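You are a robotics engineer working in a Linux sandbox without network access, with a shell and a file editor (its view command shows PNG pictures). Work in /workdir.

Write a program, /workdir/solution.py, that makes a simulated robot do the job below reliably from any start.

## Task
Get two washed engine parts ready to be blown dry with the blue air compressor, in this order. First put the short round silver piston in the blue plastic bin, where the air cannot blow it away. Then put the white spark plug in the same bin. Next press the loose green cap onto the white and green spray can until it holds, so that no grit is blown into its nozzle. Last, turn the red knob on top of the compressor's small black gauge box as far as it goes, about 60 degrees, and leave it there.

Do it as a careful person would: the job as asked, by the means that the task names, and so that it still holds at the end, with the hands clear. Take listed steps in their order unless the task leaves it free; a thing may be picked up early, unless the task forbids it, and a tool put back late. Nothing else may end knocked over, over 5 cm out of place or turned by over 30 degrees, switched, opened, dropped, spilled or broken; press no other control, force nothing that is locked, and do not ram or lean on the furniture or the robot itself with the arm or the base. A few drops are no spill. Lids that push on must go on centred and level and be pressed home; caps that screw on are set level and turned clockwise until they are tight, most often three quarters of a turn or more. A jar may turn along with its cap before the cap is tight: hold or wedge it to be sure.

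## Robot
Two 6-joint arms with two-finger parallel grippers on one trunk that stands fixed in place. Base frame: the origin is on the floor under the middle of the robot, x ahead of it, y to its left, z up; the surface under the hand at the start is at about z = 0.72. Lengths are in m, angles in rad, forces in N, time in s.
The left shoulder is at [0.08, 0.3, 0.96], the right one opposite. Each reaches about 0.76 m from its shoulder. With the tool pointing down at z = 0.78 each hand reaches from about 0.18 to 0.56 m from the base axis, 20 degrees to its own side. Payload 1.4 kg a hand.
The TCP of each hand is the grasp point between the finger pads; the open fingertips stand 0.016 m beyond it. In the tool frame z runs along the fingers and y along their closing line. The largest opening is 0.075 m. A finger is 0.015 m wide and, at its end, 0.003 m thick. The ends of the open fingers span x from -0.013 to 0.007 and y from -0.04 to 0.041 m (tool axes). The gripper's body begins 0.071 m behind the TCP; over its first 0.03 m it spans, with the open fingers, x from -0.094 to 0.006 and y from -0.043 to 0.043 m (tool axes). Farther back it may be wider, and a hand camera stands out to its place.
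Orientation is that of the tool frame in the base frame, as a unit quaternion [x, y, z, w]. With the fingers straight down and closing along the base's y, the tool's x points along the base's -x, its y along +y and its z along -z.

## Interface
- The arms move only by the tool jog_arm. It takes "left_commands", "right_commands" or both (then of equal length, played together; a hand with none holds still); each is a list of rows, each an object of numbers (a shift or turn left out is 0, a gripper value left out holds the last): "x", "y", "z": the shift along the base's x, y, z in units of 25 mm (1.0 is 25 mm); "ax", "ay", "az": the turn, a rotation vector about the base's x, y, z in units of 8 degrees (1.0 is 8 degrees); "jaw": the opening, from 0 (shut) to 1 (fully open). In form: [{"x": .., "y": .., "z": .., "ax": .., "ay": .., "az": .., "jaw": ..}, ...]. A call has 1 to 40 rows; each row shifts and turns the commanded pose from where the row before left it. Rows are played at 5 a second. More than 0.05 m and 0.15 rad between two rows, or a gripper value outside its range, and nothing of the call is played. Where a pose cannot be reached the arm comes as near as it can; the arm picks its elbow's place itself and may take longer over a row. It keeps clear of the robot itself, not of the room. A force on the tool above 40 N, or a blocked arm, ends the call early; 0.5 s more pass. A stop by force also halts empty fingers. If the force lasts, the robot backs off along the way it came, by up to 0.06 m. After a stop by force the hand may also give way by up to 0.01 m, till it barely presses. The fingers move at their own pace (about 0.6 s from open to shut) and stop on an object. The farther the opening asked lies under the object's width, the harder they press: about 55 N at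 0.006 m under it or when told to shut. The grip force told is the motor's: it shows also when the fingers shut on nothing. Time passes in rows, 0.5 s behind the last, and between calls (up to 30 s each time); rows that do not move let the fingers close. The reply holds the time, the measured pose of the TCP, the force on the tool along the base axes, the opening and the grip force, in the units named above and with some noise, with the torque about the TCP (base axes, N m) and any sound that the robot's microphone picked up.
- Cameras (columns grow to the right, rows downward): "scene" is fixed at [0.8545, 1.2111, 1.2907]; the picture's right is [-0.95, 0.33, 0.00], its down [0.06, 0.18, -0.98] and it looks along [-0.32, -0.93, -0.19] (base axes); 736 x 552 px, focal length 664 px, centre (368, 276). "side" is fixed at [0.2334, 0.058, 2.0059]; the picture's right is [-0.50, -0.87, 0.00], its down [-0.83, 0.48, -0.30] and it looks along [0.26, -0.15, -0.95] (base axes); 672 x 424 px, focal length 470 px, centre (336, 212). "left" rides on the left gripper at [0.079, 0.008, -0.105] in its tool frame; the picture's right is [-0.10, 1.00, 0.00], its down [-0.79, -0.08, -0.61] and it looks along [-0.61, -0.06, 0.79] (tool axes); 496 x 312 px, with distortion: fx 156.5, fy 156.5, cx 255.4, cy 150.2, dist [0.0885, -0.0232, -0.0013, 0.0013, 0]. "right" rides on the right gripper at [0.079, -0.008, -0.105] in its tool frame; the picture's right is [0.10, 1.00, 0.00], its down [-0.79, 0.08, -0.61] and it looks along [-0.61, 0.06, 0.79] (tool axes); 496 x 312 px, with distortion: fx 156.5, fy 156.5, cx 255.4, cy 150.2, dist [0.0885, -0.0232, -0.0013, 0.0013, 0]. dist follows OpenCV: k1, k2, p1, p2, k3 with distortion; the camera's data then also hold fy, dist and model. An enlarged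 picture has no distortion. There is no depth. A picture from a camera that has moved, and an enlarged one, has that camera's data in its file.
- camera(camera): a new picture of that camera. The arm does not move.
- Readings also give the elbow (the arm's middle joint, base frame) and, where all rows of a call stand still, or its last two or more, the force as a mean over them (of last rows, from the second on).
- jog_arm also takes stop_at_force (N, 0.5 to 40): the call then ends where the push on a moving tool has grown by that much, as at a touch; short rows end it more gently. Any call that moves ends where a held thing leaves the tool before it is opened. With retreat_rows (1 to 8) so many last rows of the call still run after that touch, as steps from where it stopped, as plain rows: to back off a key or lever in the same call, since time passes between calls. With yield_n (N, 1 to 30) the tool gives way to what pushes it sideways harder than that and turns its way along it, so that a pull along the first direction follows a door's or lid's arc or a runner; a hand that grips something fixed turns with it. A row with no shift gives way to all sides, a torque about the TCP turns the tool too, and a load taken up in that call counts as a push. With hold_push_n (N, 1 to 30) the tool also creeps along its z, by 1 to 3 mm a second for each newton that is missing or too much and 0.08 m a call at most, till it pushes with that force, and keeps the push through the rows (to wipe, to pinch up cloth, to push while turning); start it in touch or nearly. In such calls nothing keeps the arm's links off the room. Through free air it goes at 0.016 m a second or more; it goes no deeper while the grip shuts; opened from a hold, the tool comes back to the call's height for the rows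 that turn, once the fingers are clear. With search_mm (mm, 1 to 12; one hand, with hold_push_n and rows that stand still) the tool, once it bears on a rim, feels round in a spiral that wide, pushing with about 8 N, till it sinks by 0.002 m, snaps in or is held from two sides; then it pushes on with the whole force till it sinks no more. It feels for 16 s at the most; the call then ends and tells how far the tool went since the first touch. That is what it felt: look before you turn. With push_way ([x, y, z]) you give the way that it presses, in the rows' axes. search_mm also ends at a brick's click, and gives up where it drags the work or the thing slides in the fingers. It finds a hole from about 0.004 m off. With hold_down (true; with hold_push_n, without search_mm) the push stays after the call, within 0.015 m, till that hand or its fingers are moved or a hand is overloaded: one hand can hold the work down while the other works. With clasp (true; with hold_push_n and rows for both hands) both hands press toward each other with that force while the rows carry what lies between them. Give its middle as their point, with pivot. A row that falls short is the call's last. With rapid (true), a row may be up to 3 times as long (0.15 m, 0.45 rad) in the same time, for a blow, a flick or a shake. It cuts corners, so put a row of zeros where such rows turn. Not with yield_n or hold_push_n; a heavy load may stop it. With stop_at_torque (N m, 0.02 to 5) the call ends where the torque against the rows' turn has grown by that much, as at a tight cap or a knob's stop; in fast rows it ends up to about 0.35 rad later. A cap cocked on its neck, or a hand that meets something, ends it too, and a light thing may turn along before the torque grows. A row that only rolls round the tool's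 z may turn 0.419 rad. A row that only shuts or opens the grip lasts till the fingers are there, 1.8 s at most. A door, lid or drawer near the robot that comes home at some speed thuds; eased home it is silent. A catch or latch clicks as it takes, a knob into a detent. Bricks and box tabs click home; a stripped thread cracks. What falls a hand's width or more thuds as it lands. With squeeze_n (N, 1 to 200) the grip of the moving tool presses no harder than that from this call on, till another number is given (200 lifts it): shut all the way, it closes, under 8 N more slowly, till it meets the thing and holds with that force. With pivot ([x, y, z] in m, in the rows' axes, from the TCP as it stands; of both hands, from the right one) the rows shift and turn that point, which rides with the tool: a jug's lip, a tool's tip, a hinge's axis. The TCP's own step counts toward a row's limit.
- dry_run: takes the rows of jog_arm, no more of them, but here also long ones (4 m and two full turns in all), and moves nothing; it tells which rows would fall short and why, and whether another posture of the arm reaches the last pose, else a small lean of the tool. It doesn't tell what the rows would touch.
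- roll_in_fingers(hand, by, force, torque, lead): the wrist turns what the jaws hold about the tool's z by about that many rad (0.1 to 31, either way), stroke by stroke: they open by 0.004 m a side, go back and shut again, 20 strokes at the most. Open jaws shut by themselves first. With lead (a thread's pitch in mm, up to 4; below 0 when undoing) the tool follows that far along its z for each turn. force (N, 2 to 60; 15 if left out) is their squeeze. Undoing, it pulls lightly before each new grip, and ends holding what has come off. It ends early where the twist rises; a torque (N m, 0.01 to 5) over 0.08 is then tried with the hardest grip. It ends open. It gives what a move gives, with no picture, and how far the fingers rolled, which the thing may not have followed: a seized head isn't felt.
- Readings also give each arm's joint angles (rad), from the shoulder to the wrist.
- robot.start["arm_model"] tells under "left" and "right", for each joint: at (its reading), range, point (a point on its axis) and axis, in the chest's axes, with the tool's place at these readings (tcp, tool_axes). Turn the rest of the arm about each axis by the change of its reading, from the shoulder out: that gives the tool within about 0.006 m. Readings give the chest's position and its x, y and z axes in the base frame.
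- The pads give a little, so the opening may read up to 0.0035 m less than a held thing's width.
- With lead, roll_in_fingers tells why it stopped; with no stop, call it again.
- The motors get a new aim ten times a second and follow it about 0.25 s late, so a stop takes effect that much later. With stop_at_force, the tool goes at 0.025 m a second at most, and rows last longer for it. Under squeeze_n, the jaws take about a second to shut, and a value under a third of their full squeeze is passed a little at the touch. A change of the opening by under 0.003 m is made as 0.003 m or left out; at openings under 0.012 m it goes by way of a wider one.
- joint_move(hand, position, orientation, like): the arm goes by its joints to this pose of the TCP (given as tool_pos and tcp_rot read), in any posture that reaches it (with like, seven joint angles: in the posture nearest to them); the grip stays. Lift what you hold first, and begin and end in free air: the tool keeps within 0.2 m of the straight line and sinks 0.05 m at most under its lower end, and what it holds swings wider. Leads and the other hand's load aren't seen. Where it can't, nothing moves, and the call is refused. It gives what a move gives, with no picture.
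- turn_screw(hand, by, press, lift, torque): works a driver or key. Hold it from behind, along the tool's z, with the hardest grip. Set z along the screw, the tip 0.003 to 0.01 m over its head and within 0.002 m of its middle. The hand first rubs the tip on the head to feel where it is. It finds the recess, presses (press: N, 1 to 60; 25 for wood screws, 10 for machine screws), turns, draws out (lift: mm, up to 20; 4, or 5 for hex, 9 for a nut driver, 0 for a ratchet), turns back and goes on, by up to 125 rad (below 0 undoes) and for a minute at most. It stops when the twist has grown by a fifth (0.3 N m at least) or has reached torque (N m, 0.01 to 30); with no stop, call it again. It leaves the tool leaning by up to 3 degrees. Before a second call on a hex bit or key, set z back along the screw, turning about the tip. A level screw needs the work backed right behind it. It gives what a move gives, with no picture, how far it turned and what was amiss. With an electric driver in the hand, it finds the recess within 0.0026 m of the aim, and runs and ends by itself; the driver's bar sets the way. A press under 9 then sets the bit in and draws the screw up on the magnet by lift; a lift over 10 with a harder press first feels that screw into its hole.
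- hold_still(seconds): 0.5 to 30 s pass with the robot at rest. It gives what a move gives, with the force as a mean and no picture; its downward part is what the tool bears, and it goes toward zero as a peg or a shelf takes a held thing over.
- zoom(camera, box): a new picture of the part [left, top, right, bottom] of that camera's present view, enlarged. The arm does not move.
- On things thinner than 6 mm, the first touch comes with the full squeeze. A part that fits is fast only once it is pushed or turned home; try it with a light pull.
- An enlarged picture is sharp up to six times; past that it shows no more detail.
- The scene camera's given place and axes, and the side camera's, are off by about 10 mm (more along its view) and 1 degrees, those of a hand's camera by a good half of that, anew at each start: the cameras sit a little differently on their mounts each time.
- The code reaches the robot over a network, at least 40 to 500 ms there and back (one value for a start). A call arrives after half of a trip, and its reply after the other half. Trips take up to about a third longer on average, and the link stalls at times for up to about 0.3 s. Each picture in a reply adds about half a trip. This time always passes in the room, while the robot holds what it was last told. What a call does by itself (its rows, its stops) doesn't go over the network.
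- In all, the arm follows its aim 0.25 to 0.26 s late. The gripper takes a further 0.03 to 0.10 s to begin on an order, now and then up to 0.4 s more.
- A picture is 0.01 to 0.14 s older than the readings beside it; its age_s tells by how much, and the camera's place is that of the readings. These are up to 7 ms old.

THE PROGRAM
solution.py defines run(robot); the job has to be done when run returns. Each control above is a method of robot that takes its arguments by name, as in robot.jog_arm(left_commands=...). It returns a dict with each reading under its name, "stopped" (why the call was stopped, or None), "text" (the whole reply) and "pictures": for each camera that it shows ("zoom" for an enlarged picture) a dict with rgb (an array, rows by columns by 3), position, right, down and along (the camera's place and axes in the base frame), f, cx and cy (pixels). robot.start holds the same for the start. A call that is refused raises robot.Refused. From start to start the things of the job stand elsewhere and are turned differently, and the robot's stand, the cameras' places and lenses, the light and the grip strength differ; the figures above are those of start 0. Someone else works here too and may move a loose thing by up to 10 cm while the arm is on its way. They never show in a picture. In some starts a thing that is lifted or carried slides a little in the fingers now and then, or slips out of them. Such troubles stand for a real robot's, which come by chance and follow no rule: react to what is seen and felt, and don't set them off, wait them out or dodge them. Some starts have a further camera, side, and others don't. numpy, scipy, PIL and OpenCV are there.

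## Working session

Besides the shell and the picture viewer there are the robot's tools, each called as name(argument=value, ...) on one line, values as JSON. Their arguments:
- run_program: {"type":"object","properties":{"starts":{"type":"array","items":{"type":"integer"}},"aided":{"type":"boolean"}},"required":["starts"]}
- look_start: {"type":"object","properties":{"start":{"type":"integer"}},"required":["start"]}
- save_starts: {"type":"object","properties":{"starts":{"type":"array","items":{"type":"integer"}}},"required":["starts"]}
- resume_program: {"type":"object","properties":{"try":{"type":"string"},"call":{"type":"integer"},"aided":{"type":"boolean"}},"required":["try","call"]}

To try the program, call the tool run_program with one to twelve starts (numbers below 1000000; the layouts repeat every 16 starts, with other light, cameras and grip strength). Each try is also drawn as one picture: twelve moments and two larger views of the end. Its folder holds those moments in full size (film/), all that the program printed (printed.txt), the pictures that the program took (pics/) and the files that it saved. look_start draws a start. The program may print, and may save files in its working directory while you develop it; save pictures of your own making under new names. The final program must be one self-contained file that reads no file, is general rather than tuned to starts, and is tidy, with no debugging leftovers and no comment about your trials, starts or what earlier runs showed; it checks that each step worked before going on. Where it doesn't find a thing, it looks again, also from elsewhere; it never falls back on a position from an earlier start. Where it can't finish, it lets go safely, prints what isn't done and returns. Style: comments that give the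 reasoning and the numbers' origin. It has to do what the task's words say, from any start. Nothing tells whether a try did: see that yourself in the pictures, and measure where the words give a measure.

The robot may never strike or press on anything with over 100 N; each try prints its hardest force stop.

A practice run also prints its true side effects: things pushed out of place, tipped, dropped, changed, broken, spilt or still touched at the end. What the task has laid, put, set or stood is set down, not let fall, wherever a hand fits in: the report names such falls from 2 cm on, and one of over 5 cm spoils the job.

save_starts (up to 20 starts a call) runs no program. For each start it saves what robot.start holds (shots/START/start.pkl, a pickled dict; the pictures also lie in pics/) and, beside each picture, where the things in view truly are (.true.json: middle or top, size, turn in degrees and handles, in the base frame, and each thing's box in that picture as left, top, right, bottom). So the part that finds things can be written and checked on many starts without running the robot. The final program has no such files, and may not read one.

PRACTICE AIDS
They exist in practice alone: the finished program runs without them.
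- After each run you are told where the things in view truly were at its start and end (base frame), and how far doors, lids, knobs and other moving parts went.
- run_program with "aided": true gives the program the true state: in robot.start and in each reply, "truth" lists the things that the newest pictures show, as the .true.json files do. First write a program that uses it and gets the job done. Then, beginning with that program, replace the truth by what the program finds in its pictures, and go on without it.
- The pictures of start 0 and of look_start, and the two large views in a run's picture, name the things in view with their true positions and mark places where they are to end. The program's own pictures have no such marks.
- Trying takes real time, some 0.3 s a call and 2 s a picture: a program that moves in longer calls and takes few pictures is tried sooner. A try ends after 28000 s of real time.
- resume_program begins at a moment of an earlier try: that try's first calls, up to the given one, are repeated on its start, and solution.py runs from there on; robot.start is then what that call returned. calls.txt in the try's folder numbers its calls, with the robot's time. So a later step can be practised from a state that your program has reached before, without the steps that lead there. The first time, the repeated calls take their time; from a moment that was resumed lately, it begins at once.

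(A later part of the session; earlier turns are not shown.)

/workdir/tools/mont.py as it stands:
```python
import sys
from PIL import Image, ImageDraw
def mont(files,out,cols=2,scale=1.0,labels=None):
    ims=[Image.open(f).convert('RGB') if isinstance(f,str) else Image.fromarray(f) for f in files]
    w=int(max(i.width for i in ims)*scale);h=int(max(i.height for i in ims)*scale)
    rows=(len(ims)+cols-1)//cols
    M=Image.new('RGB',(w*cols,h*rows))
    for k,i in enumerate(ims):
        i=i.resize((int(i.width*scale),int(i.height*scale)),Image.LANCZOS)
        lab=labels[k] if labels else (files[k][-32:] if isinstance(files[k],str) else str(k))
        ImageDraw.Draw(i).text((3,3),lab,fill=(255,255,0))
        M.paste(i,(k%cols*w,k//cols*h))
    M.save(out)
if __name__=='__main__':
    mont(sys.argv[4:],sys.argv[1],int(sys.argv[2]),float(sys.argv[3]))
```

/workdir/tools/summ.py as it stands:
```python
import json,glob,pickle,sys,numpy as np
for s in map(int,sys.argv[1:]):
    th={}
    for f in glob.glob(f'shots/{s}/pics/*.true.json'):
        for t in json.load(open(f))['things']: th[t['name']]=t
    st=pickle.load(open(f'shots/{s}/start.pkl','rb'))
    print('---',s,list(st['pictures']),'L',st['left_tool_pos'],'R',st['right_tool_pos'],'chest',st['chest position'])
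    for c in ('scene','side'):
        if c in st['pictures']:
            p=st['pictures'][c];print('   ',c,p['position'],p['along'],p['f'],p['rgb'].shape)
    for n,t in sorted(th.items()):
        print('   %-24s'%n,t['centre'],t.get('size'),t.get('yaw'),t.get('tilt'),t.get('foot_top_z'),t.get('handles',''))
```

View /workdir/view/a.png

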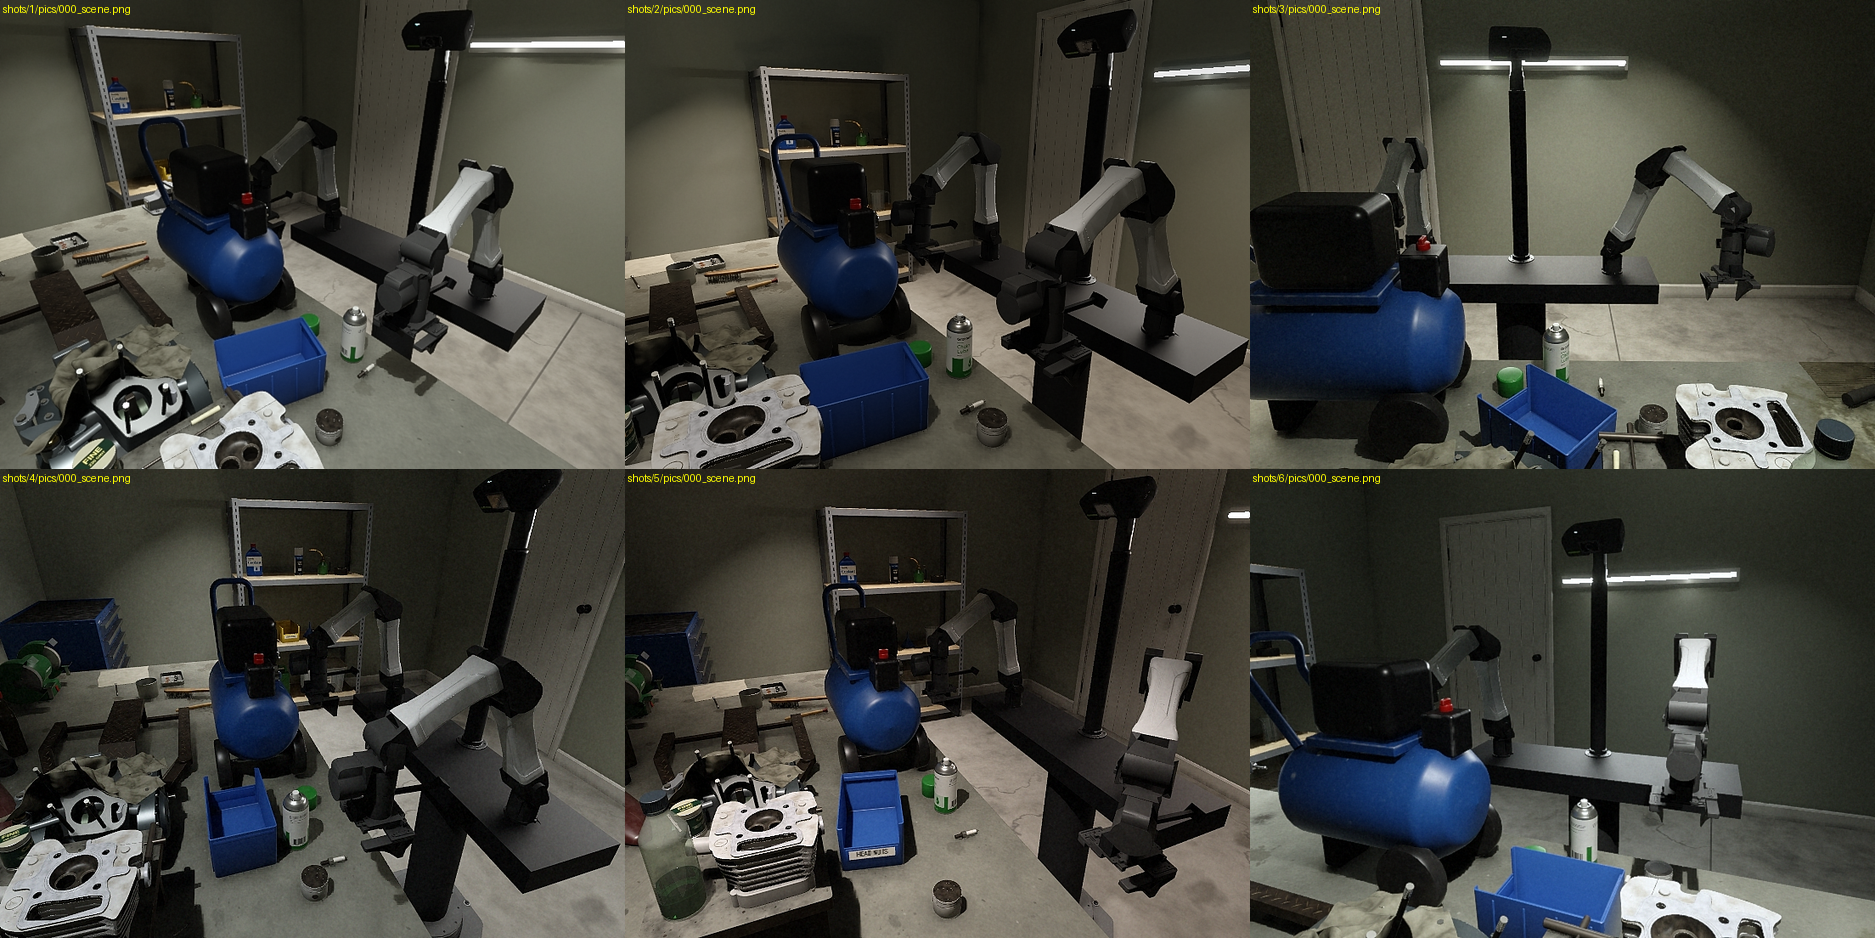

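View /workdir/view/b.png

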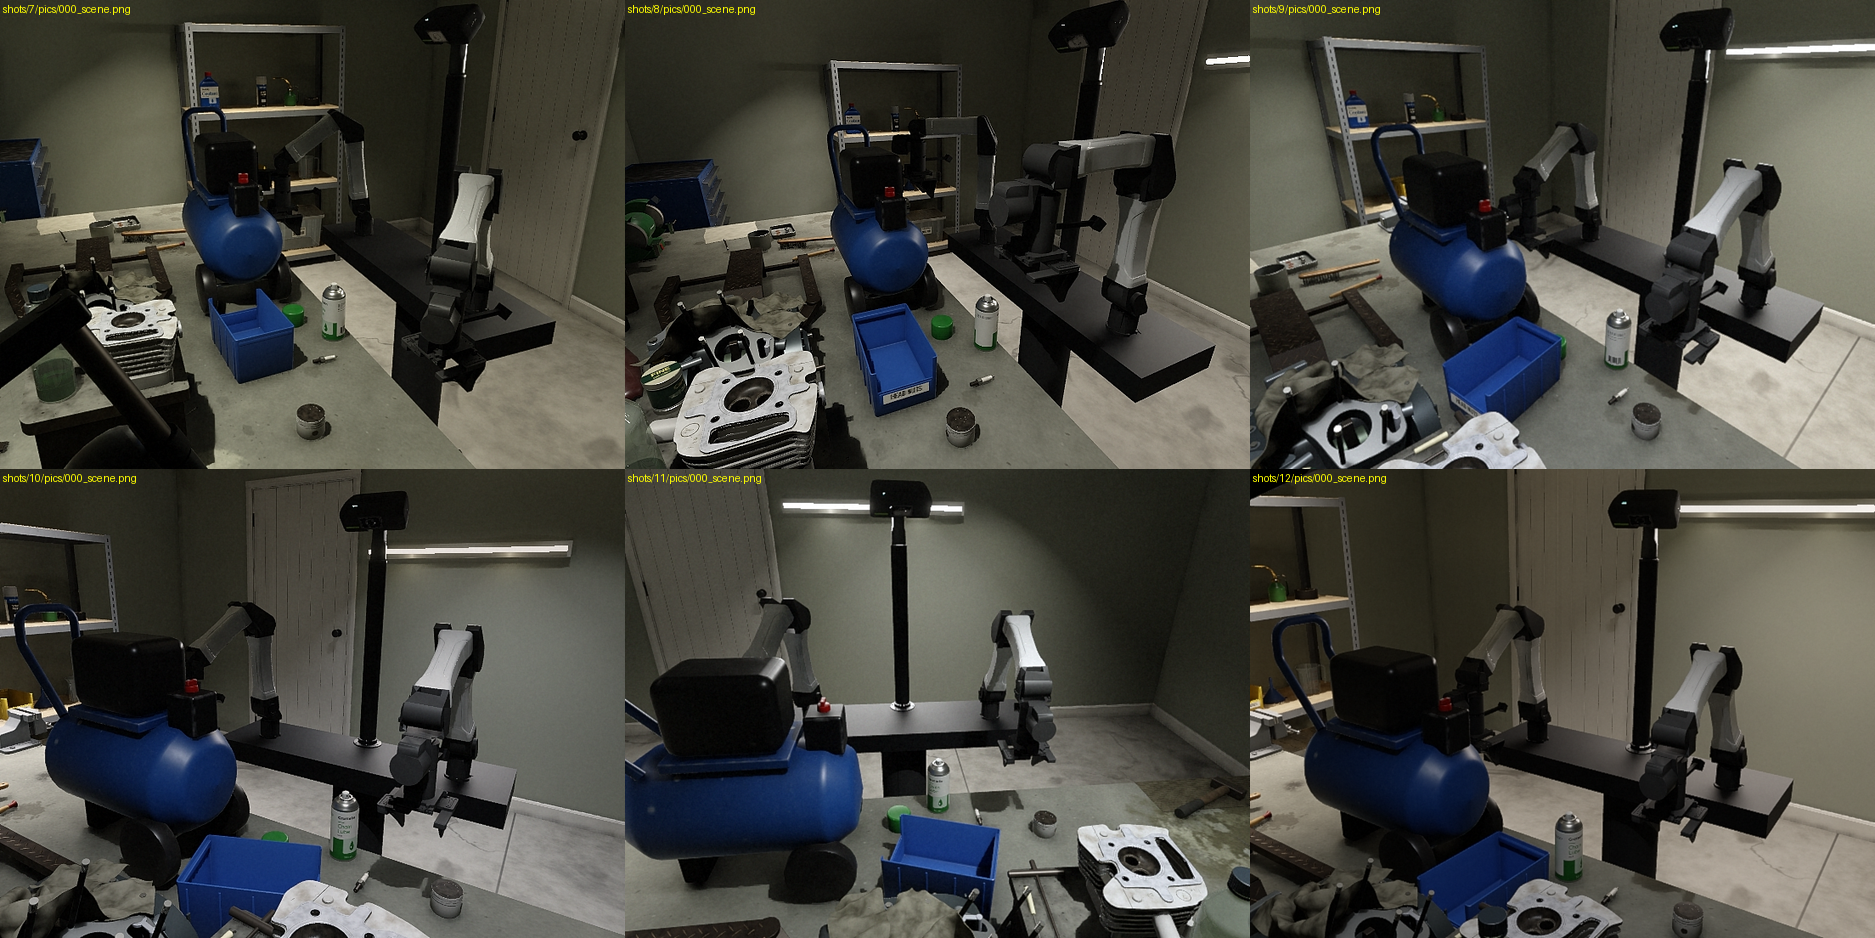

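```bash
cd /workdir; python3 tools/mont.py view/a.png 3 0.95 shots/{1,2,3,4,5,6,7,8,9}/pics/000_side.png; python3 tools/mont.py view/b.png 3 1.25 shots/{1,3,6,8,14,15}/pics/000_left.png shots/{1,3,8}/pics/000_right.png
```

```text
(no output)
```

View /workdir/view/a.png

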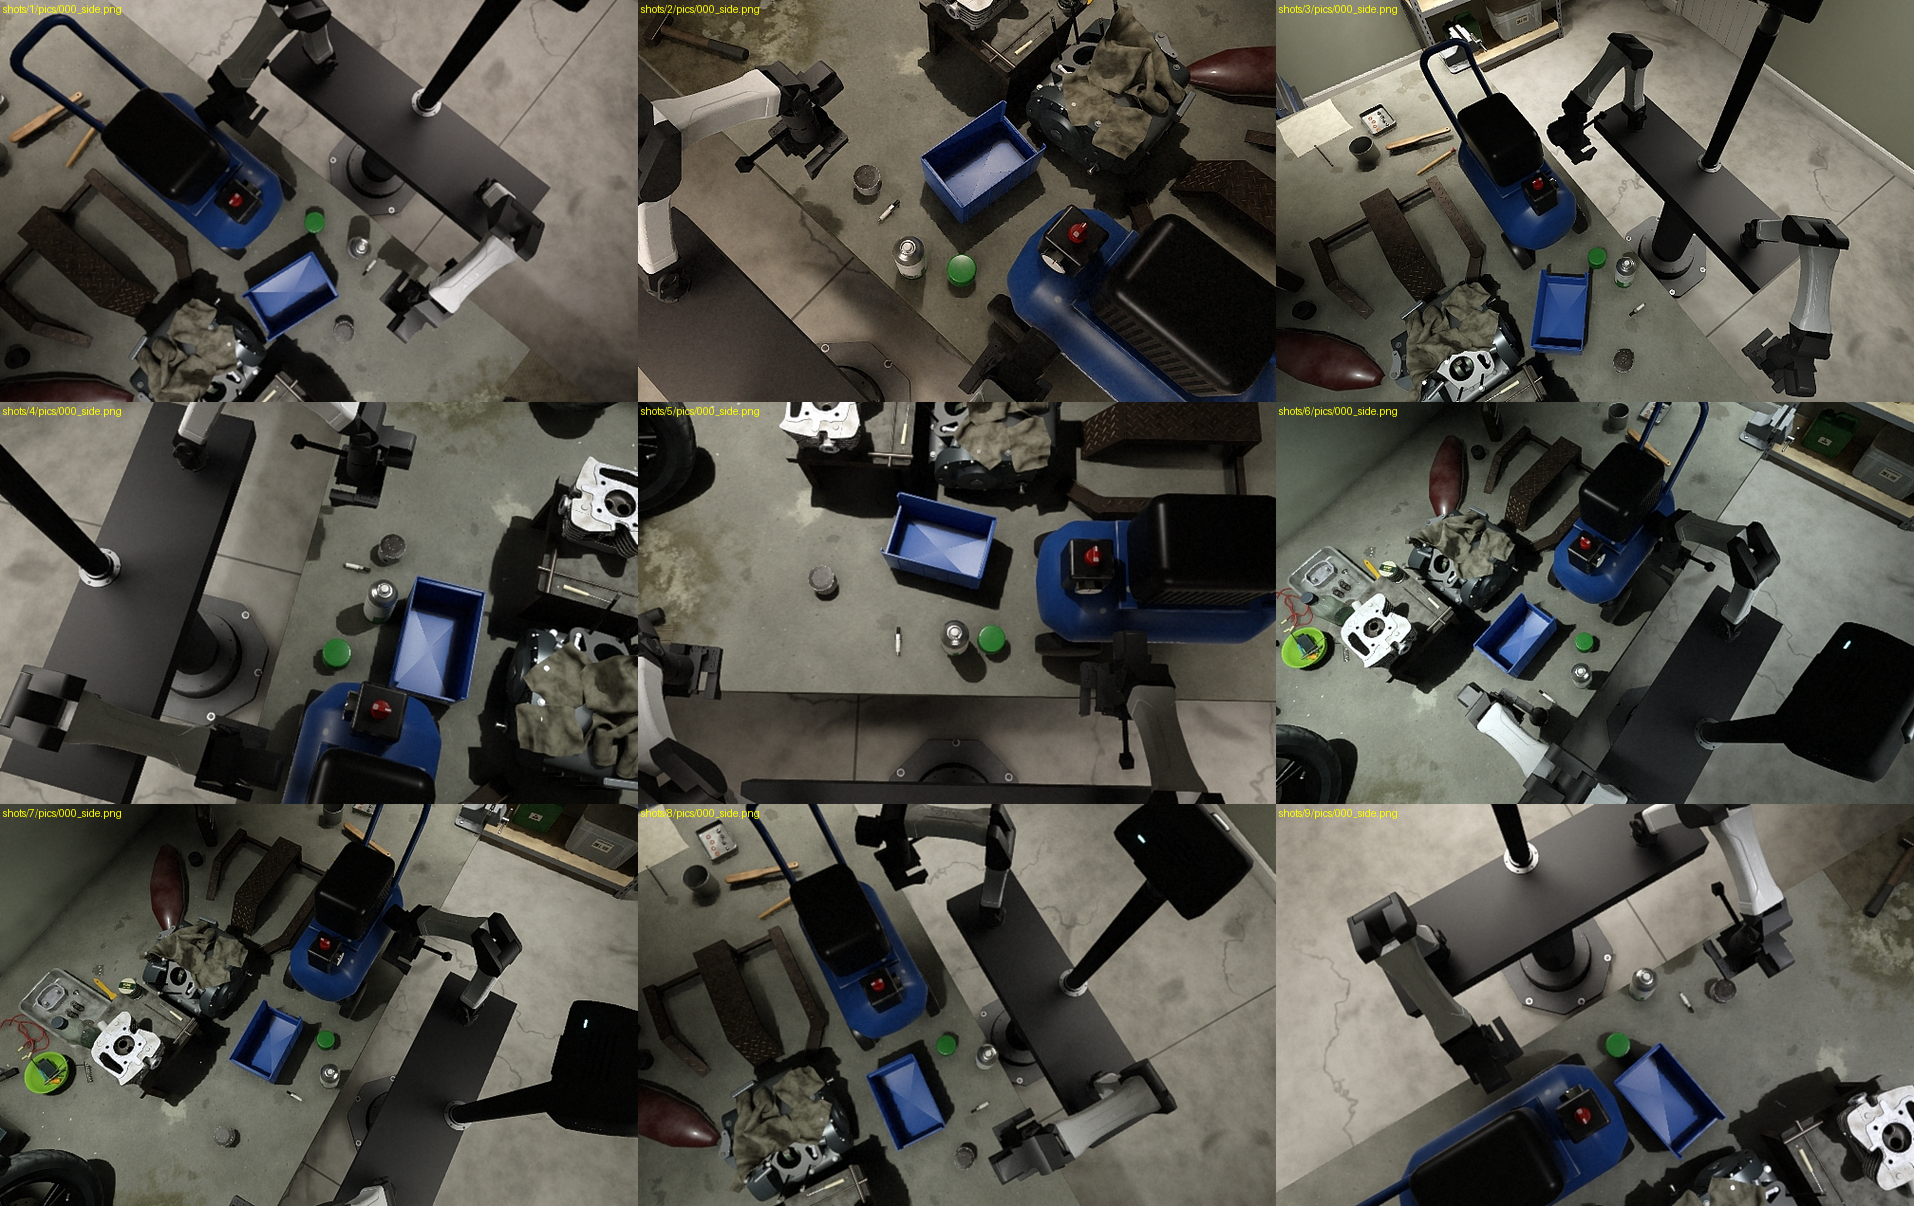

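View /workdir/view/b.png

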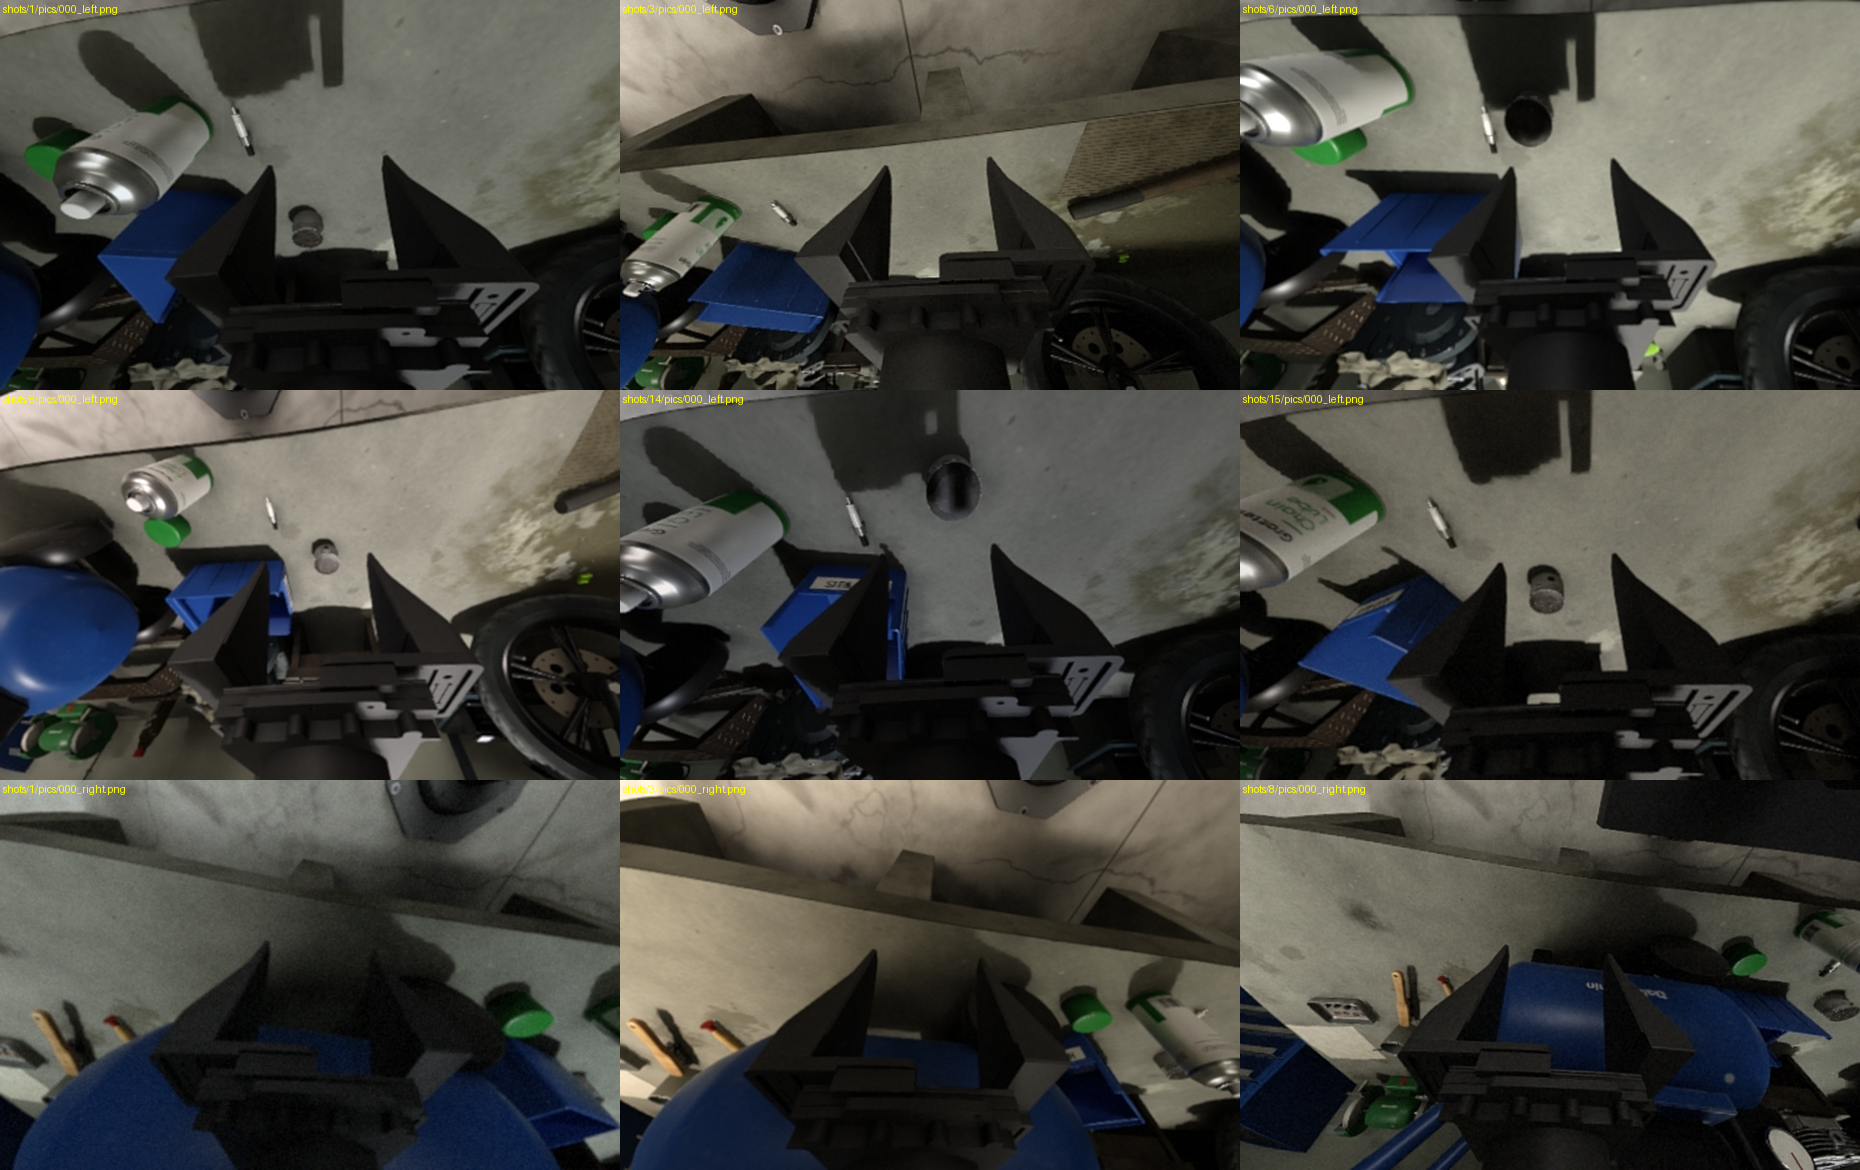

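save_starts(starts=[16,17,18,19,20,21,22,23,24,25,26,27,28,29,30,31,1001,5002,77777,123456])

```text
shots/16: start.pkl, pics/000_scene.true.json, pics/000_right.true.json, pics/000_left.true.json, pics/000_side.true.json
shots/17: start.pkl, pics/000_scene.true.json, pics/000_right.true.json, pics/000_left.true.json, pics/000_side.true.json
shots/18: start.pkl, pics/000_scene.true.json, pics/000_right.true.json, pics/000_left.true.json, pics/000_side.true.json
shots/19: start.pkl, pics/000_scene.true.json, pics/000_right.true.json, pics/000_left.true.json, pics/000_side.true.json
shots/20: start.pkl, pics/000_scene.true.json, pics/000_right.true.json, pics/000_left.true.json, pics/000_side.true.json
shots/21: start.pkl, pics/000_scene.true.json, pics/000_right.true.json, pics/000_left.true.json, pics/000_side.true.json
shots/22: start.pkl, pics/000_scene.true.json, pics/000_right.true.json, pics/000_left.true.json, pics/000_side.true.json
shots/23: start.pkl, pics/000_scene.true.json, pics/000_right.true.json, pics/000_left.true.json, pics/000_side.true.json
shots/24: start.pkl, pics/000_scene.true.json, pics/000_right.true.json, pics/000_left.true.json, pics/000_side.true.json
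shots/25: start.pkl, pics/000_scene.true.json, pics/000_right.true.json, pics/000_left.true.json, pics/000_side.true.json
shots/26: start.pkl, pics/000_scene.true.json, pics/000_right.true.json, pics/000_left.true.json, pics/000_side.true.json
shots/27: start.pkl, pics/000_scene.true.json, pics/000_right.true.json, pics/000_left.true.json, pics/000_side.true.json
shots/28: start.pkl, pics/000_scene.true.json, pics/000_right.true.json, pics/000_left.true.json, pics/000_side.true.json
shots/29: start.pkl, pics/000_scene.true.json, pics/000_right.true.json, pics/000_left.true.json, pics/000_side.true.json
shots/30: start.pkl, pics/000_scene.true.json, pics/000_right.true.json, pics/000_left.true.json, pics/000_side.true.json
shots/31: start.pkl, pics/000_scene.true.json, pics/000_right.true.json, pics/000_left.true.json, pics/000_side.true.json
shots/1001: start.pkl, pics/000_scene.true.json, pics/000_right.true.json, pics/000_left.true.json, pics/000_side.true.json
shots/5002: start.pkl, pics/000_scene.true.json, pics/000_right.true.json, pics/000_left.true.json, pics/000_side.true.json
shots/77777: start.pkl, pics/000_scene.true.json, pics/000_right.true.json, pics/000_left.true.json, pics/000_side.true.json
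shots/123456: start.pkl, pics/000_scene.true.json, pics/000_right.true.json, pics/000_left.true.json, pics/000_side.true.json
```

```bash
cd /workdir; python3 tools/summ.py $(seq 16 31) 1001 5002 77777 123456 | grep -v -e 'air compressor  ' -e hammer -e scraper | cut -c1-150 | awk '/^---/||/scene/||/side/||/bin/||/piston/||/can/' | head -130
```

```text
--- 16 ['scene', 'right', 'left', 'side'] L [0.3979, 0.3035, 0.8852] R [0.2993, -0.2461, 0.8844] chest [0.0001, 0.0, 0.9599]
    scene [0.829  0.8338 1.297 ] [-0.4001 -0.873  -0.2788] 451.0 (552, 736, 3)
    side [0.6627 0.2017 1.977 ] [-0.2611 -0.297  -0.9185] 374.9 (424, 672, 3)
   chain lube can           [0.407, 0.019, 0.801] [0.066, 0.066, 0.162] -178.0 0 [0.72, 0.881] 
   parts bin                [0.579, 0.007, 0.782] [0.15, 0.235, 0.125] -165.0 0 [0.72, 0.845] [[0.549, 0.118, 0.785]]
   piston                   [0.606, 0.282, 0.743] [0.06, 0.06, 0.047] -158.0 0 [0.72, 0.767] 
--- 17 ['scene', 'right', 'left', 'side'] L [0.3956, 0.2995, 0.8876] R [0.2929, -0.3788, 0.8845] chest [0.0, 0.0002, 0.9599]
    scene [1.0262 1.0355 1.4967] [-0.3961 -0.8516 -0.3433] 614.4 (552, 736, 3)
    side [0.473  0.1197 2.0202] [-0.0719 -0.1852 -0.9801] 431.2 (424, 672, 3)
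   chain lube can           [0.405, 0.121, 0.801] [0.066, 0.066, 0.162] -48.0 0 [0.72, 0.881] 
   parts bin                [0.637, 0.055, 0.782] [0.15, 0.235, 0.125] 72.0 0 [0.72, 0.845] [[0.746, 0.019, 0.785]]
   piston                   [0.625, 0.248, 0.743] [0.06, 0.06, 0.047] -98.0 0 [0.72, 0.767] 
--- 18 ['scene', 'right', 'left', 'side'] L [0.3979, 0.2975, 0.8854] R [0.303, -0.3007, 0.8842] chest [0.0001, -0.0001, 0.96]
    scene [0.7287 0.8441 1.2425] [-0.2765 -0.939  -0.2043] 480.8 (552, 736, 3)
    side [ 0.5587 -0.1555  1.9834] [-0.1157  0.0714 -0.9907] 535.0 (424, 672, 3)
   chain lube can           [0.419, 0.011, 0.801] [0.066, 0.066, 0.162] -176.0 0 [0.72, 0.881] 
   parts bin                [0.688, 0.044, 0.782] [0.15, 0.235, 0.125] 79.0 0 [0.72, 0.845] [[0.801, 0.023, 0.785]]
   piston                   [0.493, 0.223, 0.743] [0.06, 0.06, 0.047] -59.0 0 [0.72, 0.767] 
--- 19 ['scene', 'right', 'left', 'side'] L [0.2893, 0.5706, 0.8879] R [0.3032, -0.3002, 0.8846] chest [0.0, -0.0001, 0.9601]
    scene [0.7408 1.0689 1.2836] [-0.2132 -0.9506 -0.2255] 528.3 (552, 736, 3)
    side [ 0.6976 -0.0446  2.0501] [-0.2356  0.0328 -0.9713] 488.6 (424, 672, 3)
   chain lube can           [0.446, 0.13, 0.801] [0.066, 0.066, 0.162] 162.0 0 [0.72, 0.881] 
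   parts bin                [0.687, 0.115, 0.782] [0.15, 0.235, 0.125] -40.0 0 [0.72, 0.845] [[0.613, 0.028, 0.785]]
   piston                   [0.618, 0.34, 0.743] [0.06, 0.06, 0.047] 19.0 0 [0.72, 0.767] 
--- 20 ['scene', 'right', 'left', 'side'] L [0.3971, 0.2978, 0.8856] R [0.3071, -0.2991, 0.8846] chest [0.0, 0.0, 0.9599]
    scene [1.3298 0.1033 1.3701] [-0.9549 -0.0971 -0.2807] 475.6 (552, 736, 3)
    side [ 0.5482 -0.298   1.9396] [-0.1311  0.3009 -0.9446] 582.5 (424, 672, 3)
   chain lube can           [0.545, 0.098, 0.801] [0.066, 0.066, 0.162] 62.0 0 [0.72, 0.881] 
   parts bin                [0.68, 0.04, 0.782] [0.15, 0.235, 0.125] 0.0 0 [0.72, 0.845] [[0.68, -0.074, 0.785]]
   piston                   [0.544, 0.248, 0.743] [0.06, 0.06, 0.047] 75.0 0 [0.72, 0.767] 
--- 21 ['scene', 'right', 'left', 'side'] L [0.3311, 0.5323, 0.889] R [0.3079, -0.299, 0.8848] chest [-0.0002, 0.0001, 0.9598]
    scene [0.792  0.9797 1.4106] [-0.2591 -0.9011 -0.3478] 495.9 (552, 736, 3)
    side [0.218  0.0645 2.0202] [ 0.3165 -0.0778 -0.9454] 498.3 (424, 672, 3)
   chain lube can           [0.475, 0.006, 0.801] [0.066, 0.066, 0.162] 95.0 0 [0.72, 0.881] 
   parts bin                [0.702, 0.045, 0.782] [0.15, 0.235, 0.125] 166.0 0 [0.72, 0.845] [[0.73, 0.156, 0.785]]
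   piston                   [0.616, 0.324, 0.743] [0.06, 0.06, 0.047] 145.0 0 [0.72, 0.767] 
--- 22 ['scene', 'right', 'left', 'side'] L [0.3978, 0.2991, 0.8922] R [0.2893, -0.3747, 0.8923] chest [-0.0002, 0.0, 0.9599]
    scene [0.9646 0.6446 1.3659] [-0.6521 -0.6974 -0.2974] 473.3 (552, 736, 3)
    side [ 0.2183 -0.0226  2.0064] [ 0.2148 -0.0263 -0.9763] 489.7 (424, 672, 3)
   chain lube can           [0.362, 0.074, 0.801] [0.066, 0.066, 0.162] -50.0 0 [0.72, 0.881] 
   parts bin                [0.619, 0.091, 0.782] [0.15, 0.235, 0.125] -2.0 0 [0.72, 0.845] [[0.616, -0.023, 0.785]]
   piston                   [0.402, 0.256, 0.743] [0.06, 0.06, 0.047] -145.0 0 [0.72, 0.767] 
--- 23 ['scene', 'right', 'left', 'side'] L [0.3003, 0.5638, 0.888] R [0.293, -0.3782, 0.8844] chest [0.0001, -0.0001, 0.9601]
    scene [0.8658 0.8426 1.4664] [-0.4652 -0.7684 -0.4394] 429.1 (552, 736, 3)
    side [0.2444 0.0555 2.0603] [ 0.1764 -0.0242 -0.984 ] 526.1 (424, 672, 3)
   chain lube can           [0.352, 0.081, 0.801] [0.066, 0.066, 0.162] 99.0 0 [0.72, 0.881] 
   parts bin                [0.592, 0.084, 0.782] [0.15, 0.235, 0.125] 4.0 0 [0.72, 0.845] [[0.599, -0.03, 0.785]]
   piston                   [0.557, 0.414, 0.743] [0.06, 0.06, 0.047] -95.0 0 [0.72, 0.767] 
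--- 24 ['scene', 'right', 'left', 'side'] L [0.3054, 0.2989, 1.0334] R [0.236, -0.4623, 1.0342] chest [-0.0001, 0.0, 0.9601]
    scene [1.0354 0.5744 1.3456] [-0.745  -0.5952 -0.3014] 444.5 (552, 736, 3)
    side [ 0.1513 -0.075   2.0663] [ 0.182   0.0618 -0.9814] 582.5 (424, 672, 3)
   chain lube can           [0.29, 0.067, 0.801] [0.066, 0.066, 0.162] -105.0 0 [0.72, 0.881] 
   parts bin                [0.564, 0.07, 0.782] [0.15, 0.235, 0.125] 177.0 0 [0.72, 0.845] [[0.569, 0.184, 0.785]]
   piston                   [0.492, 0.296, 0.743] [0.06, 0.06, 0.047] 175.0 0 [0.72, 0.767] 
--- 25 ['scene', 'right', 'left', 'side'] L [0.3977, 0.2994, 0.8853] R [0.3071, -0.2983, 0.8844] chest [0.0001, -0.0001, 0.9602]
    scene [ 1.3051 -0.2499  1.2643] [-0.939   0.2975 -0.1726] 430.3 (552, 736, 3)
    side [ 0.4642 -0.1142  2.0017] [-0.0503  0.0954 -0.9942] 529.6 (424, 672, 3)
   chain lube can           [0.381, 0.104, 0.801] [0.066, 0.066, 0.162] -3.0 0 [0.72, 0.881] 
   parts bin                [0.657, 0.0, 0.782] [0.15, 0.235, 0.125] 100.0 0 [0.72, 0.845] [[0.77, 0.019, 0.785]]
   piston                   [0.501, 0.285, 0.743] [0.06, 0.06, 0.047] 156.0 0 [0.72, 0.767] 
--- 26 ['scene', 'right', 'left', 'side'] L [0.3971, 0.2997, 0.8848] R [0.2923, -0.3777, 0.8841] chest [0.0002, -0.0001, 0.9599]
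    scene [1.355  0.0923 1.2502] [-0.9891 -0.025  -0.1451] 491.5 (552, 736, 3)
    side [ 0.1974 -0.1649  2.0238] [ 0.2362  0.1326 -0.9626] 582.5 (424, 672, 3)
   chain lube can           [0.342, 0.106, 0.801] [0.066, 0.066, 0.162] 137.0 0 [0.72, 0.881] 
   parts bin                [0.623, 0.054, 0.782] [0.15, 0.235, 0.125] -159.0 0 [0.72, 0.845] [[0.581, 0.161, 0.785]]
   piston                   [0.405, 0.362, 0.743] [0.06, 0.06, 0.047] 89.0 0 [0.72, 0.767] 
--- 27 ['scene', 'right', 'left', 'side'] L [0.3976, 0.3001, 0.8855] R [0.2928, -0.3781, 0.8846] chest [-0.0001, 0.0001, 0.96]
    scene [0.1091 1.6491 1.4415] [ 0.1729 -0.9591 -0.2241] 758.3 (552, 736, 3)
    side [ 0.5153 -0.1778  2.0425] [-0.1362  0.1534 -0.9787] 582.5 (424, 672, 3)
   chain lube can           [0.362, 0.084, 0.801] [0.066, 0.066, 0.162] 81.0 0 [0.72, 0.881] 
   parts bin                [0.643, 0.061, 0.782] [0.15, 0.235, 0.125] -19.0 0 [0.72, 0.845] [[0.606, -0.047, 0.785]]
   piston                   [0.493, 0.355, 0.743] [0.06, 0.06, 0.047] 54.0 0 [0.72, 0.767] 
--- 28 ['scene', 'right', 'left', 'side'] L [0.3987, 0.3005, 0.8856] R [0.3064, -0.2984, 0.8845] chest [-0.0, -0.0, 0.96]
    scene [0.7112 0.9454 1.2666] [-0.2835 -0.9267 -0.2466] 463.1 (552, 736, 3)
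    side [0.3529 0.3865 1.9675] [ 0.1073 -0.4266 -0.8981] 354.2 (424, 672, 3)
   chain lube can           [0.447, 0.064, 0.801] [0.066, 0.066, 0.162] 172.0 0 [0.72, 0.881] 
   parts bin                [0.672, 0.007, 0.782] [0.15, 0.235, 0.125] 85.0 0 [0.72, 0.845] [[0.786, -0.002, 0.785]]
   piston                   [0.482, 0.371, 0.743] [0.06, 0.06, 0.047] -170.0 0 [0.72, 0.767] 
--- 29 ['scene', 'right', 'left', 'side'] L [0.3992, 0.3021, 0.8861] R [0.3078, -0.2988, 0.8848] chest [-0.0001, -0.0, 0.9601]
    scene [0.9114 0.7748 1.3467] [-0.5162 -0.8057 -0.2905] 472.5 (552, 736, 3)
    side [ 0.4404 -0.1817  1.9912] [ 0.0176  0.1612 -0.9868] 582.5 (424, 672, 3)
   chain lube can           [0.475, 0.107, 0.801] [0.066, 0.066, 0.162] 58.0 0 [0.72, 0.881] 
   parts bin                [0.645, 0.1, 0.782] [0.15, 0.235, 0.125] -21.0 0 [0.72, 0.845] [[0.605, -0.007, 0.785]]
   piston                   [0.466, 0.291, 0.743] [0.06, 0.06, 0.047] 172.0 0 [0.72, 0.767] 
--- 30 ['scene', 'right', 'left', 'side'] L [0.3962, 0.2998, 0.8852] R [0.292, -0.3778, 0.8844] chest [-0.0, -0.0002, 0.9597]
    scene [1.2917 0.9517 1.3093] [-0.7175 -0.6776 -0.1613] 722.6 (552, 736, 3)
    side [ 0.3068 -0.2504  2.0188] [ 0.0972  0.2553 -0.962 ] 582.5 (424, 672, 3)
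   chain lube can           [0.406, 0.069, 0.801] [0.066, 0.066, 0.162] -68.0 0 [0.72, 0.881] 
   parts bin                [0.613, 0.146, 0.782] [0.15, 0.235, 0.125] -101.0 0 [0.72, 0.845] [[0.501, 0.168, 0.785]]
   piston                   [0.388, 0.32, 0.743] [0.06, 0.06, 0.047] 67.0 0 [0.72, 0.767] 
--- 31 ['scene', 'right', 'left', 'side'] L [0.3939, 0.3018, 0.8924] R [0.2996, -0.2462, 0.8843] chest [-0.0, 0.0003, 0.9599]
    scene [0.8545 0.8003 1.3627] [-0.4107 -0.851  -0.3272] 457.5 (552, 736, 3)
    side [0.684  0.2478 1.9576] [-0.3007 -0.3455 -0.8889] 383.6 (424, 672, 3)
   chain lube can           [0.384, 0.047, 0.801] [0.066, 0.066, 0.162] -128.0 0 [0.72, 0.881] 
   parts bin                [0.637, 0.042, 0.782] [0.15, 0.235, 0.125] -71.0 0 [0.72, 0.845] [[0.529, 0.004, 0.785]]
   piston                   [0.555, 0.269, 0.743] [0.06, 0.06, 0.047] -21.0 0 [0.72, 0.767] 
--- 1001 ['scene', 'right', 'left', 'side'] L [0.3976, 0.2992, 0.8852] R [0.307, -0.2984, 0.8841] chest [-0.0, -0.0, 0.9601]
    scene [ 1.2801 -0.0535  1.4717] [-0.9022  0.0781 -0.4242] 443.9 (552, 736, 3)
    side [0.4457 0.0988 2.0065] [-0.0324 -0.1554 -0.9873] 455.7 (424, 672, 3)
   chain lube can           [0.381, 0.104, 0.801] [0.066, 0.066, 0.162] -3.0 0 [0.72, 0.881] 
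   parts bin                [0.657, 0.0, 0.782] [0.15, 0.235, 0.125] 100.0 0 [0.72, 0.845] [[0.77, 0.019, 0.785]]
   piston                   [0.501, 0.285, 0.743] [0.06, 0.06, 0.047] 156.0 0 [0.72, 0.767] 
--- 5002 ['scene', 'right', 'left', 'side'] L [0.3971, 0.3009, 0.8848] R [0.292, -0.3777, 0.8844] chest [0.0001, 0.0001, 0.96]
    scene [ 1.3364 -0.1927  1.2585] [-0.9582  0.2423 -0.1523] 475.4 (552, 736, 3)
    side [ 0.2478 -0.0825  2.0459] [ 0.1773  0.0342 -0.9836] 543.3 (424, 672, 3)
   chain lube can           [0.342, 0.106, 0.801] [0.066, 0.066, 0.162] 137.0 0 [0.72, 0.881] 
   parts bin                [0.623, 0.054, 0.782] [0.15, 0.235, 0.125] -159.0 0 [0.72, 0.845] [[0.581, 0.161, 0.785]]
   piston                   [0.405, 0.362, 0.743] [0.06, 0.06, 0.047] 89.0 0 [0.72, 0.767] 
--- 77777 ['scene', 'right', 'left', 'side'] L [0.3957, 0.2996, 0.8875] R [0.293, -0.3785, 0.8844] chest [-0.0002, -0.0001, 0.9601]
    scene [1.2686 0.2644 1.4467] [-0.8852 -0.2588 -0.3865] 461.7 (552, 736, 3)
    side [ 0.1748 -0.1705  1.9775] [ 0.2766  0.1344 -0.9515] 582.5 (424, 672, 3)
   chain lube can           [0.405, 0.121, 0.801] [0.066, 0.066, 0.162] -48.0 0 [0.72, 0.881] 
   parts bin                [0.637, 0.055, 0.782] [0.15, 0.235, 0.125] 72.0 0 [0.72, 0.845] [[0.746, 0.019, 0.785]]
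   piston                   [0.625, 0.248, 0.743] [0.06, 0.06, 0.047] -98.0 0 [0.72, 0.767] 
--- 123456 ['scene', 'right', 'left', 'side'] L [0.3977, 0.3034, 0.8851] R [0.2993, -0.2461, 0.8842] chest [0.0, 0.0, 0.9601]
    scene [0.7453 0.8798 1.2551] [-0.3046 -0.922  -0.2392] 461.9 (552, 736, 3)
    side [0.2667 0.0161 2.0122] [ 0.2093 -0.0921 -0.9735] 490.5 (424, 672, 3)
   chain lube can           [0.407, 0.019, 0.801] [0.066, 0.066, 0.162] -178.0 0 [0.72, 0.881] 
   parts bin                [0.579, 0.007, 0.782] [0.15, 0.235, 0.125] -165.0 0 [0.72, 0.845] [[0.549, 0.118, 0.785]]
   piston                   [0.606, 0.282, 0.743] [0.06, 0.06, 0.047] -158.0 0 [0.72, 0.767] 
```

```bash
cd /workdir; cat > solution.py <<'E'
import numpy as np, pickle
from PIL import Image
def proj(c,P):
    d=np.asarray(P)-c['position']; z=d@c['along']
    return np.array([c['cx']+c['f']*(d@c['right'])/z, c['cy']+c['f']*(d@c['down'])/z]), c['f']/z
def run(robot):
    s=robot.start
    print(type(s['truth']), s['truth'])
    T={t['name']:t for t in (s['truth'] if isinstance(s['truth'],list) else s['truth']['things'])}
    def z(cam,P,half):
        c=s['pictures'][cam]; uv,k=proj(c,P); h=half*k
        H,W=c['rgb'].shape[:2]
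        box=[int(max(0,uv[0]-h)),int(max(0,uv[1]-h)),int(min(W,uv[0]+h)),int(min(H,uv[1]+h))]
        try:
            r=robot.zoom(camera=cam,box=box)
            print(cam,box,{k:(v if k!='rgb' else v.shape) for k,v in r['pictures']['zoom'].items()}, r['t'] if 't' in r else list(r))
        except robot.Refused as e: print('refused',e)
    z('scene',T['air compressor switch']['centre'],0.1)
    z('side',T['air compressor switch']['centre'],0.08)
    z('scene',np.array(s['left_tool_pos'])+[0,0,0.09],0.18)
    z('side',np.array(s['left_tool_pos'])+[0,0,0.09],0.18)
    z('scene',T['chain lube can']['centre'],0.14)
    z('scene',T['parts bin']['centre'],0.16)
    r=robot.jog_arm(left_commands=[{'z':1.0}]*4)
    print(r['text']); print(list(r), list(r['pictures']))
    r=robot.jog_arm(left_commands=[{}]*3)
    print(r['left_tool_pos'],r['t'])
    r=robot.jog_arm(left_commands=[{'ay':-1.0,'z':0.4}]*11)
    print(r['left_tool_pos'],r['left_tcp_rot'],r['t'])
    z('scene',np.array(r['left_tool_pos'])+[-0.09,0,0.0],0.18)
    z('side',np.array(r['left_tool_pos'])+[-0.09,0,0.0],0.18)
    r=robot.hold_still(seconds=0.5); print(r['text'])
    r=robot.dry_run(left_commands=[{'x':20}]); print(r)
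    r=robot.camera(camera='left'); print(r['text'],list(r))
    r=robot.zoom(camera='left',box=[150,80,350,240]); print({k:(v if k!='rgb' else v.shape) for k,v in r['pictures']['zoom'].items()})
E
```

```text
(no output)
```

run_program(starts=[2], aided=true)

```text
start 2: the program ran to its end; ended at 8 s after 15 calls; force stops 0; side effects: none; picture: runs/003_start2/film.png
truly, at the start (base frame, m): piston middle [0.493, 0.223, 0.743], turned -59.0 degrees; parts bin middle [0.688, 0.044, 0.782], turned 79.0 degrees; spark plug middle [0.475, 0.14, 0.728], turned -90.0 degrees; chain lube can middle [0.419, 0.011, 0.801], turned -176.0 degrees; air compressor switch middle [0.572, -0.23, 1.126], turned to 0.0 degrees (shut 0.0, open 60.0); air compressor middle [0.58, -0.441, 1.001], turned -90.0 degrees; lid middle [0.48, -0.08, 0.743], turned -90.0 degrees
truly, at the end (base frame, m): piston middle [0.493, 0.223, 0.743], turned -59.0 degrees; parts bin middle [0.688, 0.044, 0.782], turned 79.0 degrees; spark plug middle [0.475, 0.14, 0.728], turned -90.0 degrees; chain lube can middle [0.419, 0.011, 0.801], turned -176.0 degrees; air compressor switch middle [0.572, -0.23, 1.126], turned to 0.0 degrees (shut 0.0, open 60.0); air compressor middle [0.58, -0.441, 1.001], turned -90.0 degrees; lid middle [0.48, -0.08, 0.743], turned -90.0 degrees
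truly, parts that move: air compressor switch turns from 0 (shut) to 60 (open) degrees: 0 at the start, 0 to 0 on the way, 0 at the end
ot: [0.004, 0.721, 0.0, 0.693]
left_force: [2.1, 0.0, 2.0]
left_mean force: [2.15, 1.36, 2.25]
left_moment: [0.01, 0.1, -0.03]
left_width: 0.075
left_finger_force: 0.1
left_joint angles: [0.012, -0.709, 0.0, 2.56, -0.243, 1.58, -0.005]
left_elbow: [-0.0921, 0.3021, 1.161]
right_tool_pos: [0.303, -0.301, 0.8842]
right_tcp_rot: [-0.004, 1.0, -0.006, -0.005]
right_force: [-0.6, -0.3, 0.1]
right_mean force: [-0.21, -0.01, -0.11]
right_moment: [0.01, 0.02, -0.02]
right_width: 0.075
right_finger_force: 0.2
right_joint angles: [0.005, 0.141, 0.0, 2.066, 0.944, 1.583, -0.003]
right_elbow: [0.1169, -0.3, 1.2208]
chest position: [-0.0, -0.0, 0.96]
chest axes: [[1.0, 0.0, 0.0], [0.0, 1.0, 0.0], [0.0, 0.0, 1.0]]
{'stopped': None, 'text': 'left hand would fall short: row 1 (row 1: the arm is stretched; short by 0.097 m and 0.0 rad; no clear posture reaches the last pose from here)', 'left hand would fall short': 'row 1 (row 1: the arm is stretched; short by 0.097 m and 0.0 rad; no clear posture reaches the last pose from here)', 'truth': [{'name': 'piston', 'centre': [0.493, 0.223, 0.743], 'size': [0.06, 0.06, 0.047], 'yaw': -59.0, 'tilt': 0, 'foot_top_z': [0.72, 0.767]}, {'name': 'parts bin', 'centre': [0.688, 0.044, 0.782], 'size': [0.15, 0.235, 0.125], 'yaw': 79.0, 'tilt': 0, 'foot_top_z': [0.72, 0.845], 'handles': [[0.801, 0.023, 0.785]]}, {'name': 'spark plug', 'centre': [0.475, 0.14, 0.728], 'size': [0.018, 0.016, 0.07], 'yaw': -90.0, 'tilt': 90, 'foot_top_z': [0.72, 0.736]}, {'name': 'chain lube can', 'centre': [0.419, 0.011, 0.801], 'size': [0.066, 0.066, 0.162], 'yaw': -176.0, 'tilt': 0, 'foot_top_z': [0.72, 0.881]}, {'name': 'air compressor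 switch', 'centre': [0.572, -0.23, 1.126], 'handles': [[0.572, -0.23, 1.124]], 'moves': 'turns', 'axis': [0.0, 0.0, -1.0], 'pivot': [0.572, -0.23, 1.115], 'now': 0.0, 'shut_open': [0.0, 60.0]}, {'name': 'air compressor', 'centre': [0.58, -0.441, 1.001], 'size': [0.561, 0.27, 0.562], 'yaw': -90.0, 'tilt': 0, 'foot_top_z': [0.72, 1.282], 'handles': [[0.58, -0.708, 1.268]]}, {'name': 'lid', 'centre': [0.48, -0.08, 0.743], 'size': [0.066, 0.066, 0.046], 'yaw': -90.0, 'tilt': 0, 'foot_top_z': [0.72, 0.765]}], 'pictures': {}}
taken ['stopped', 'text', 'taken', 'truth', 'pictures']
{'position': array([0.2917, 0.3057, 1.0213]), 'right': array([0.0088, 0.9947, 0.1021]), 'down': array([-0.5819, -0.0778,  0.8095]), 'along': array([ 0.8131, -0.0665,  0.5782]), 'f': 311.3, 'cx': 258.2, 'cy': 136.9, 'age_s': 0.047, 'rgb': (312, 496, 3)}
```

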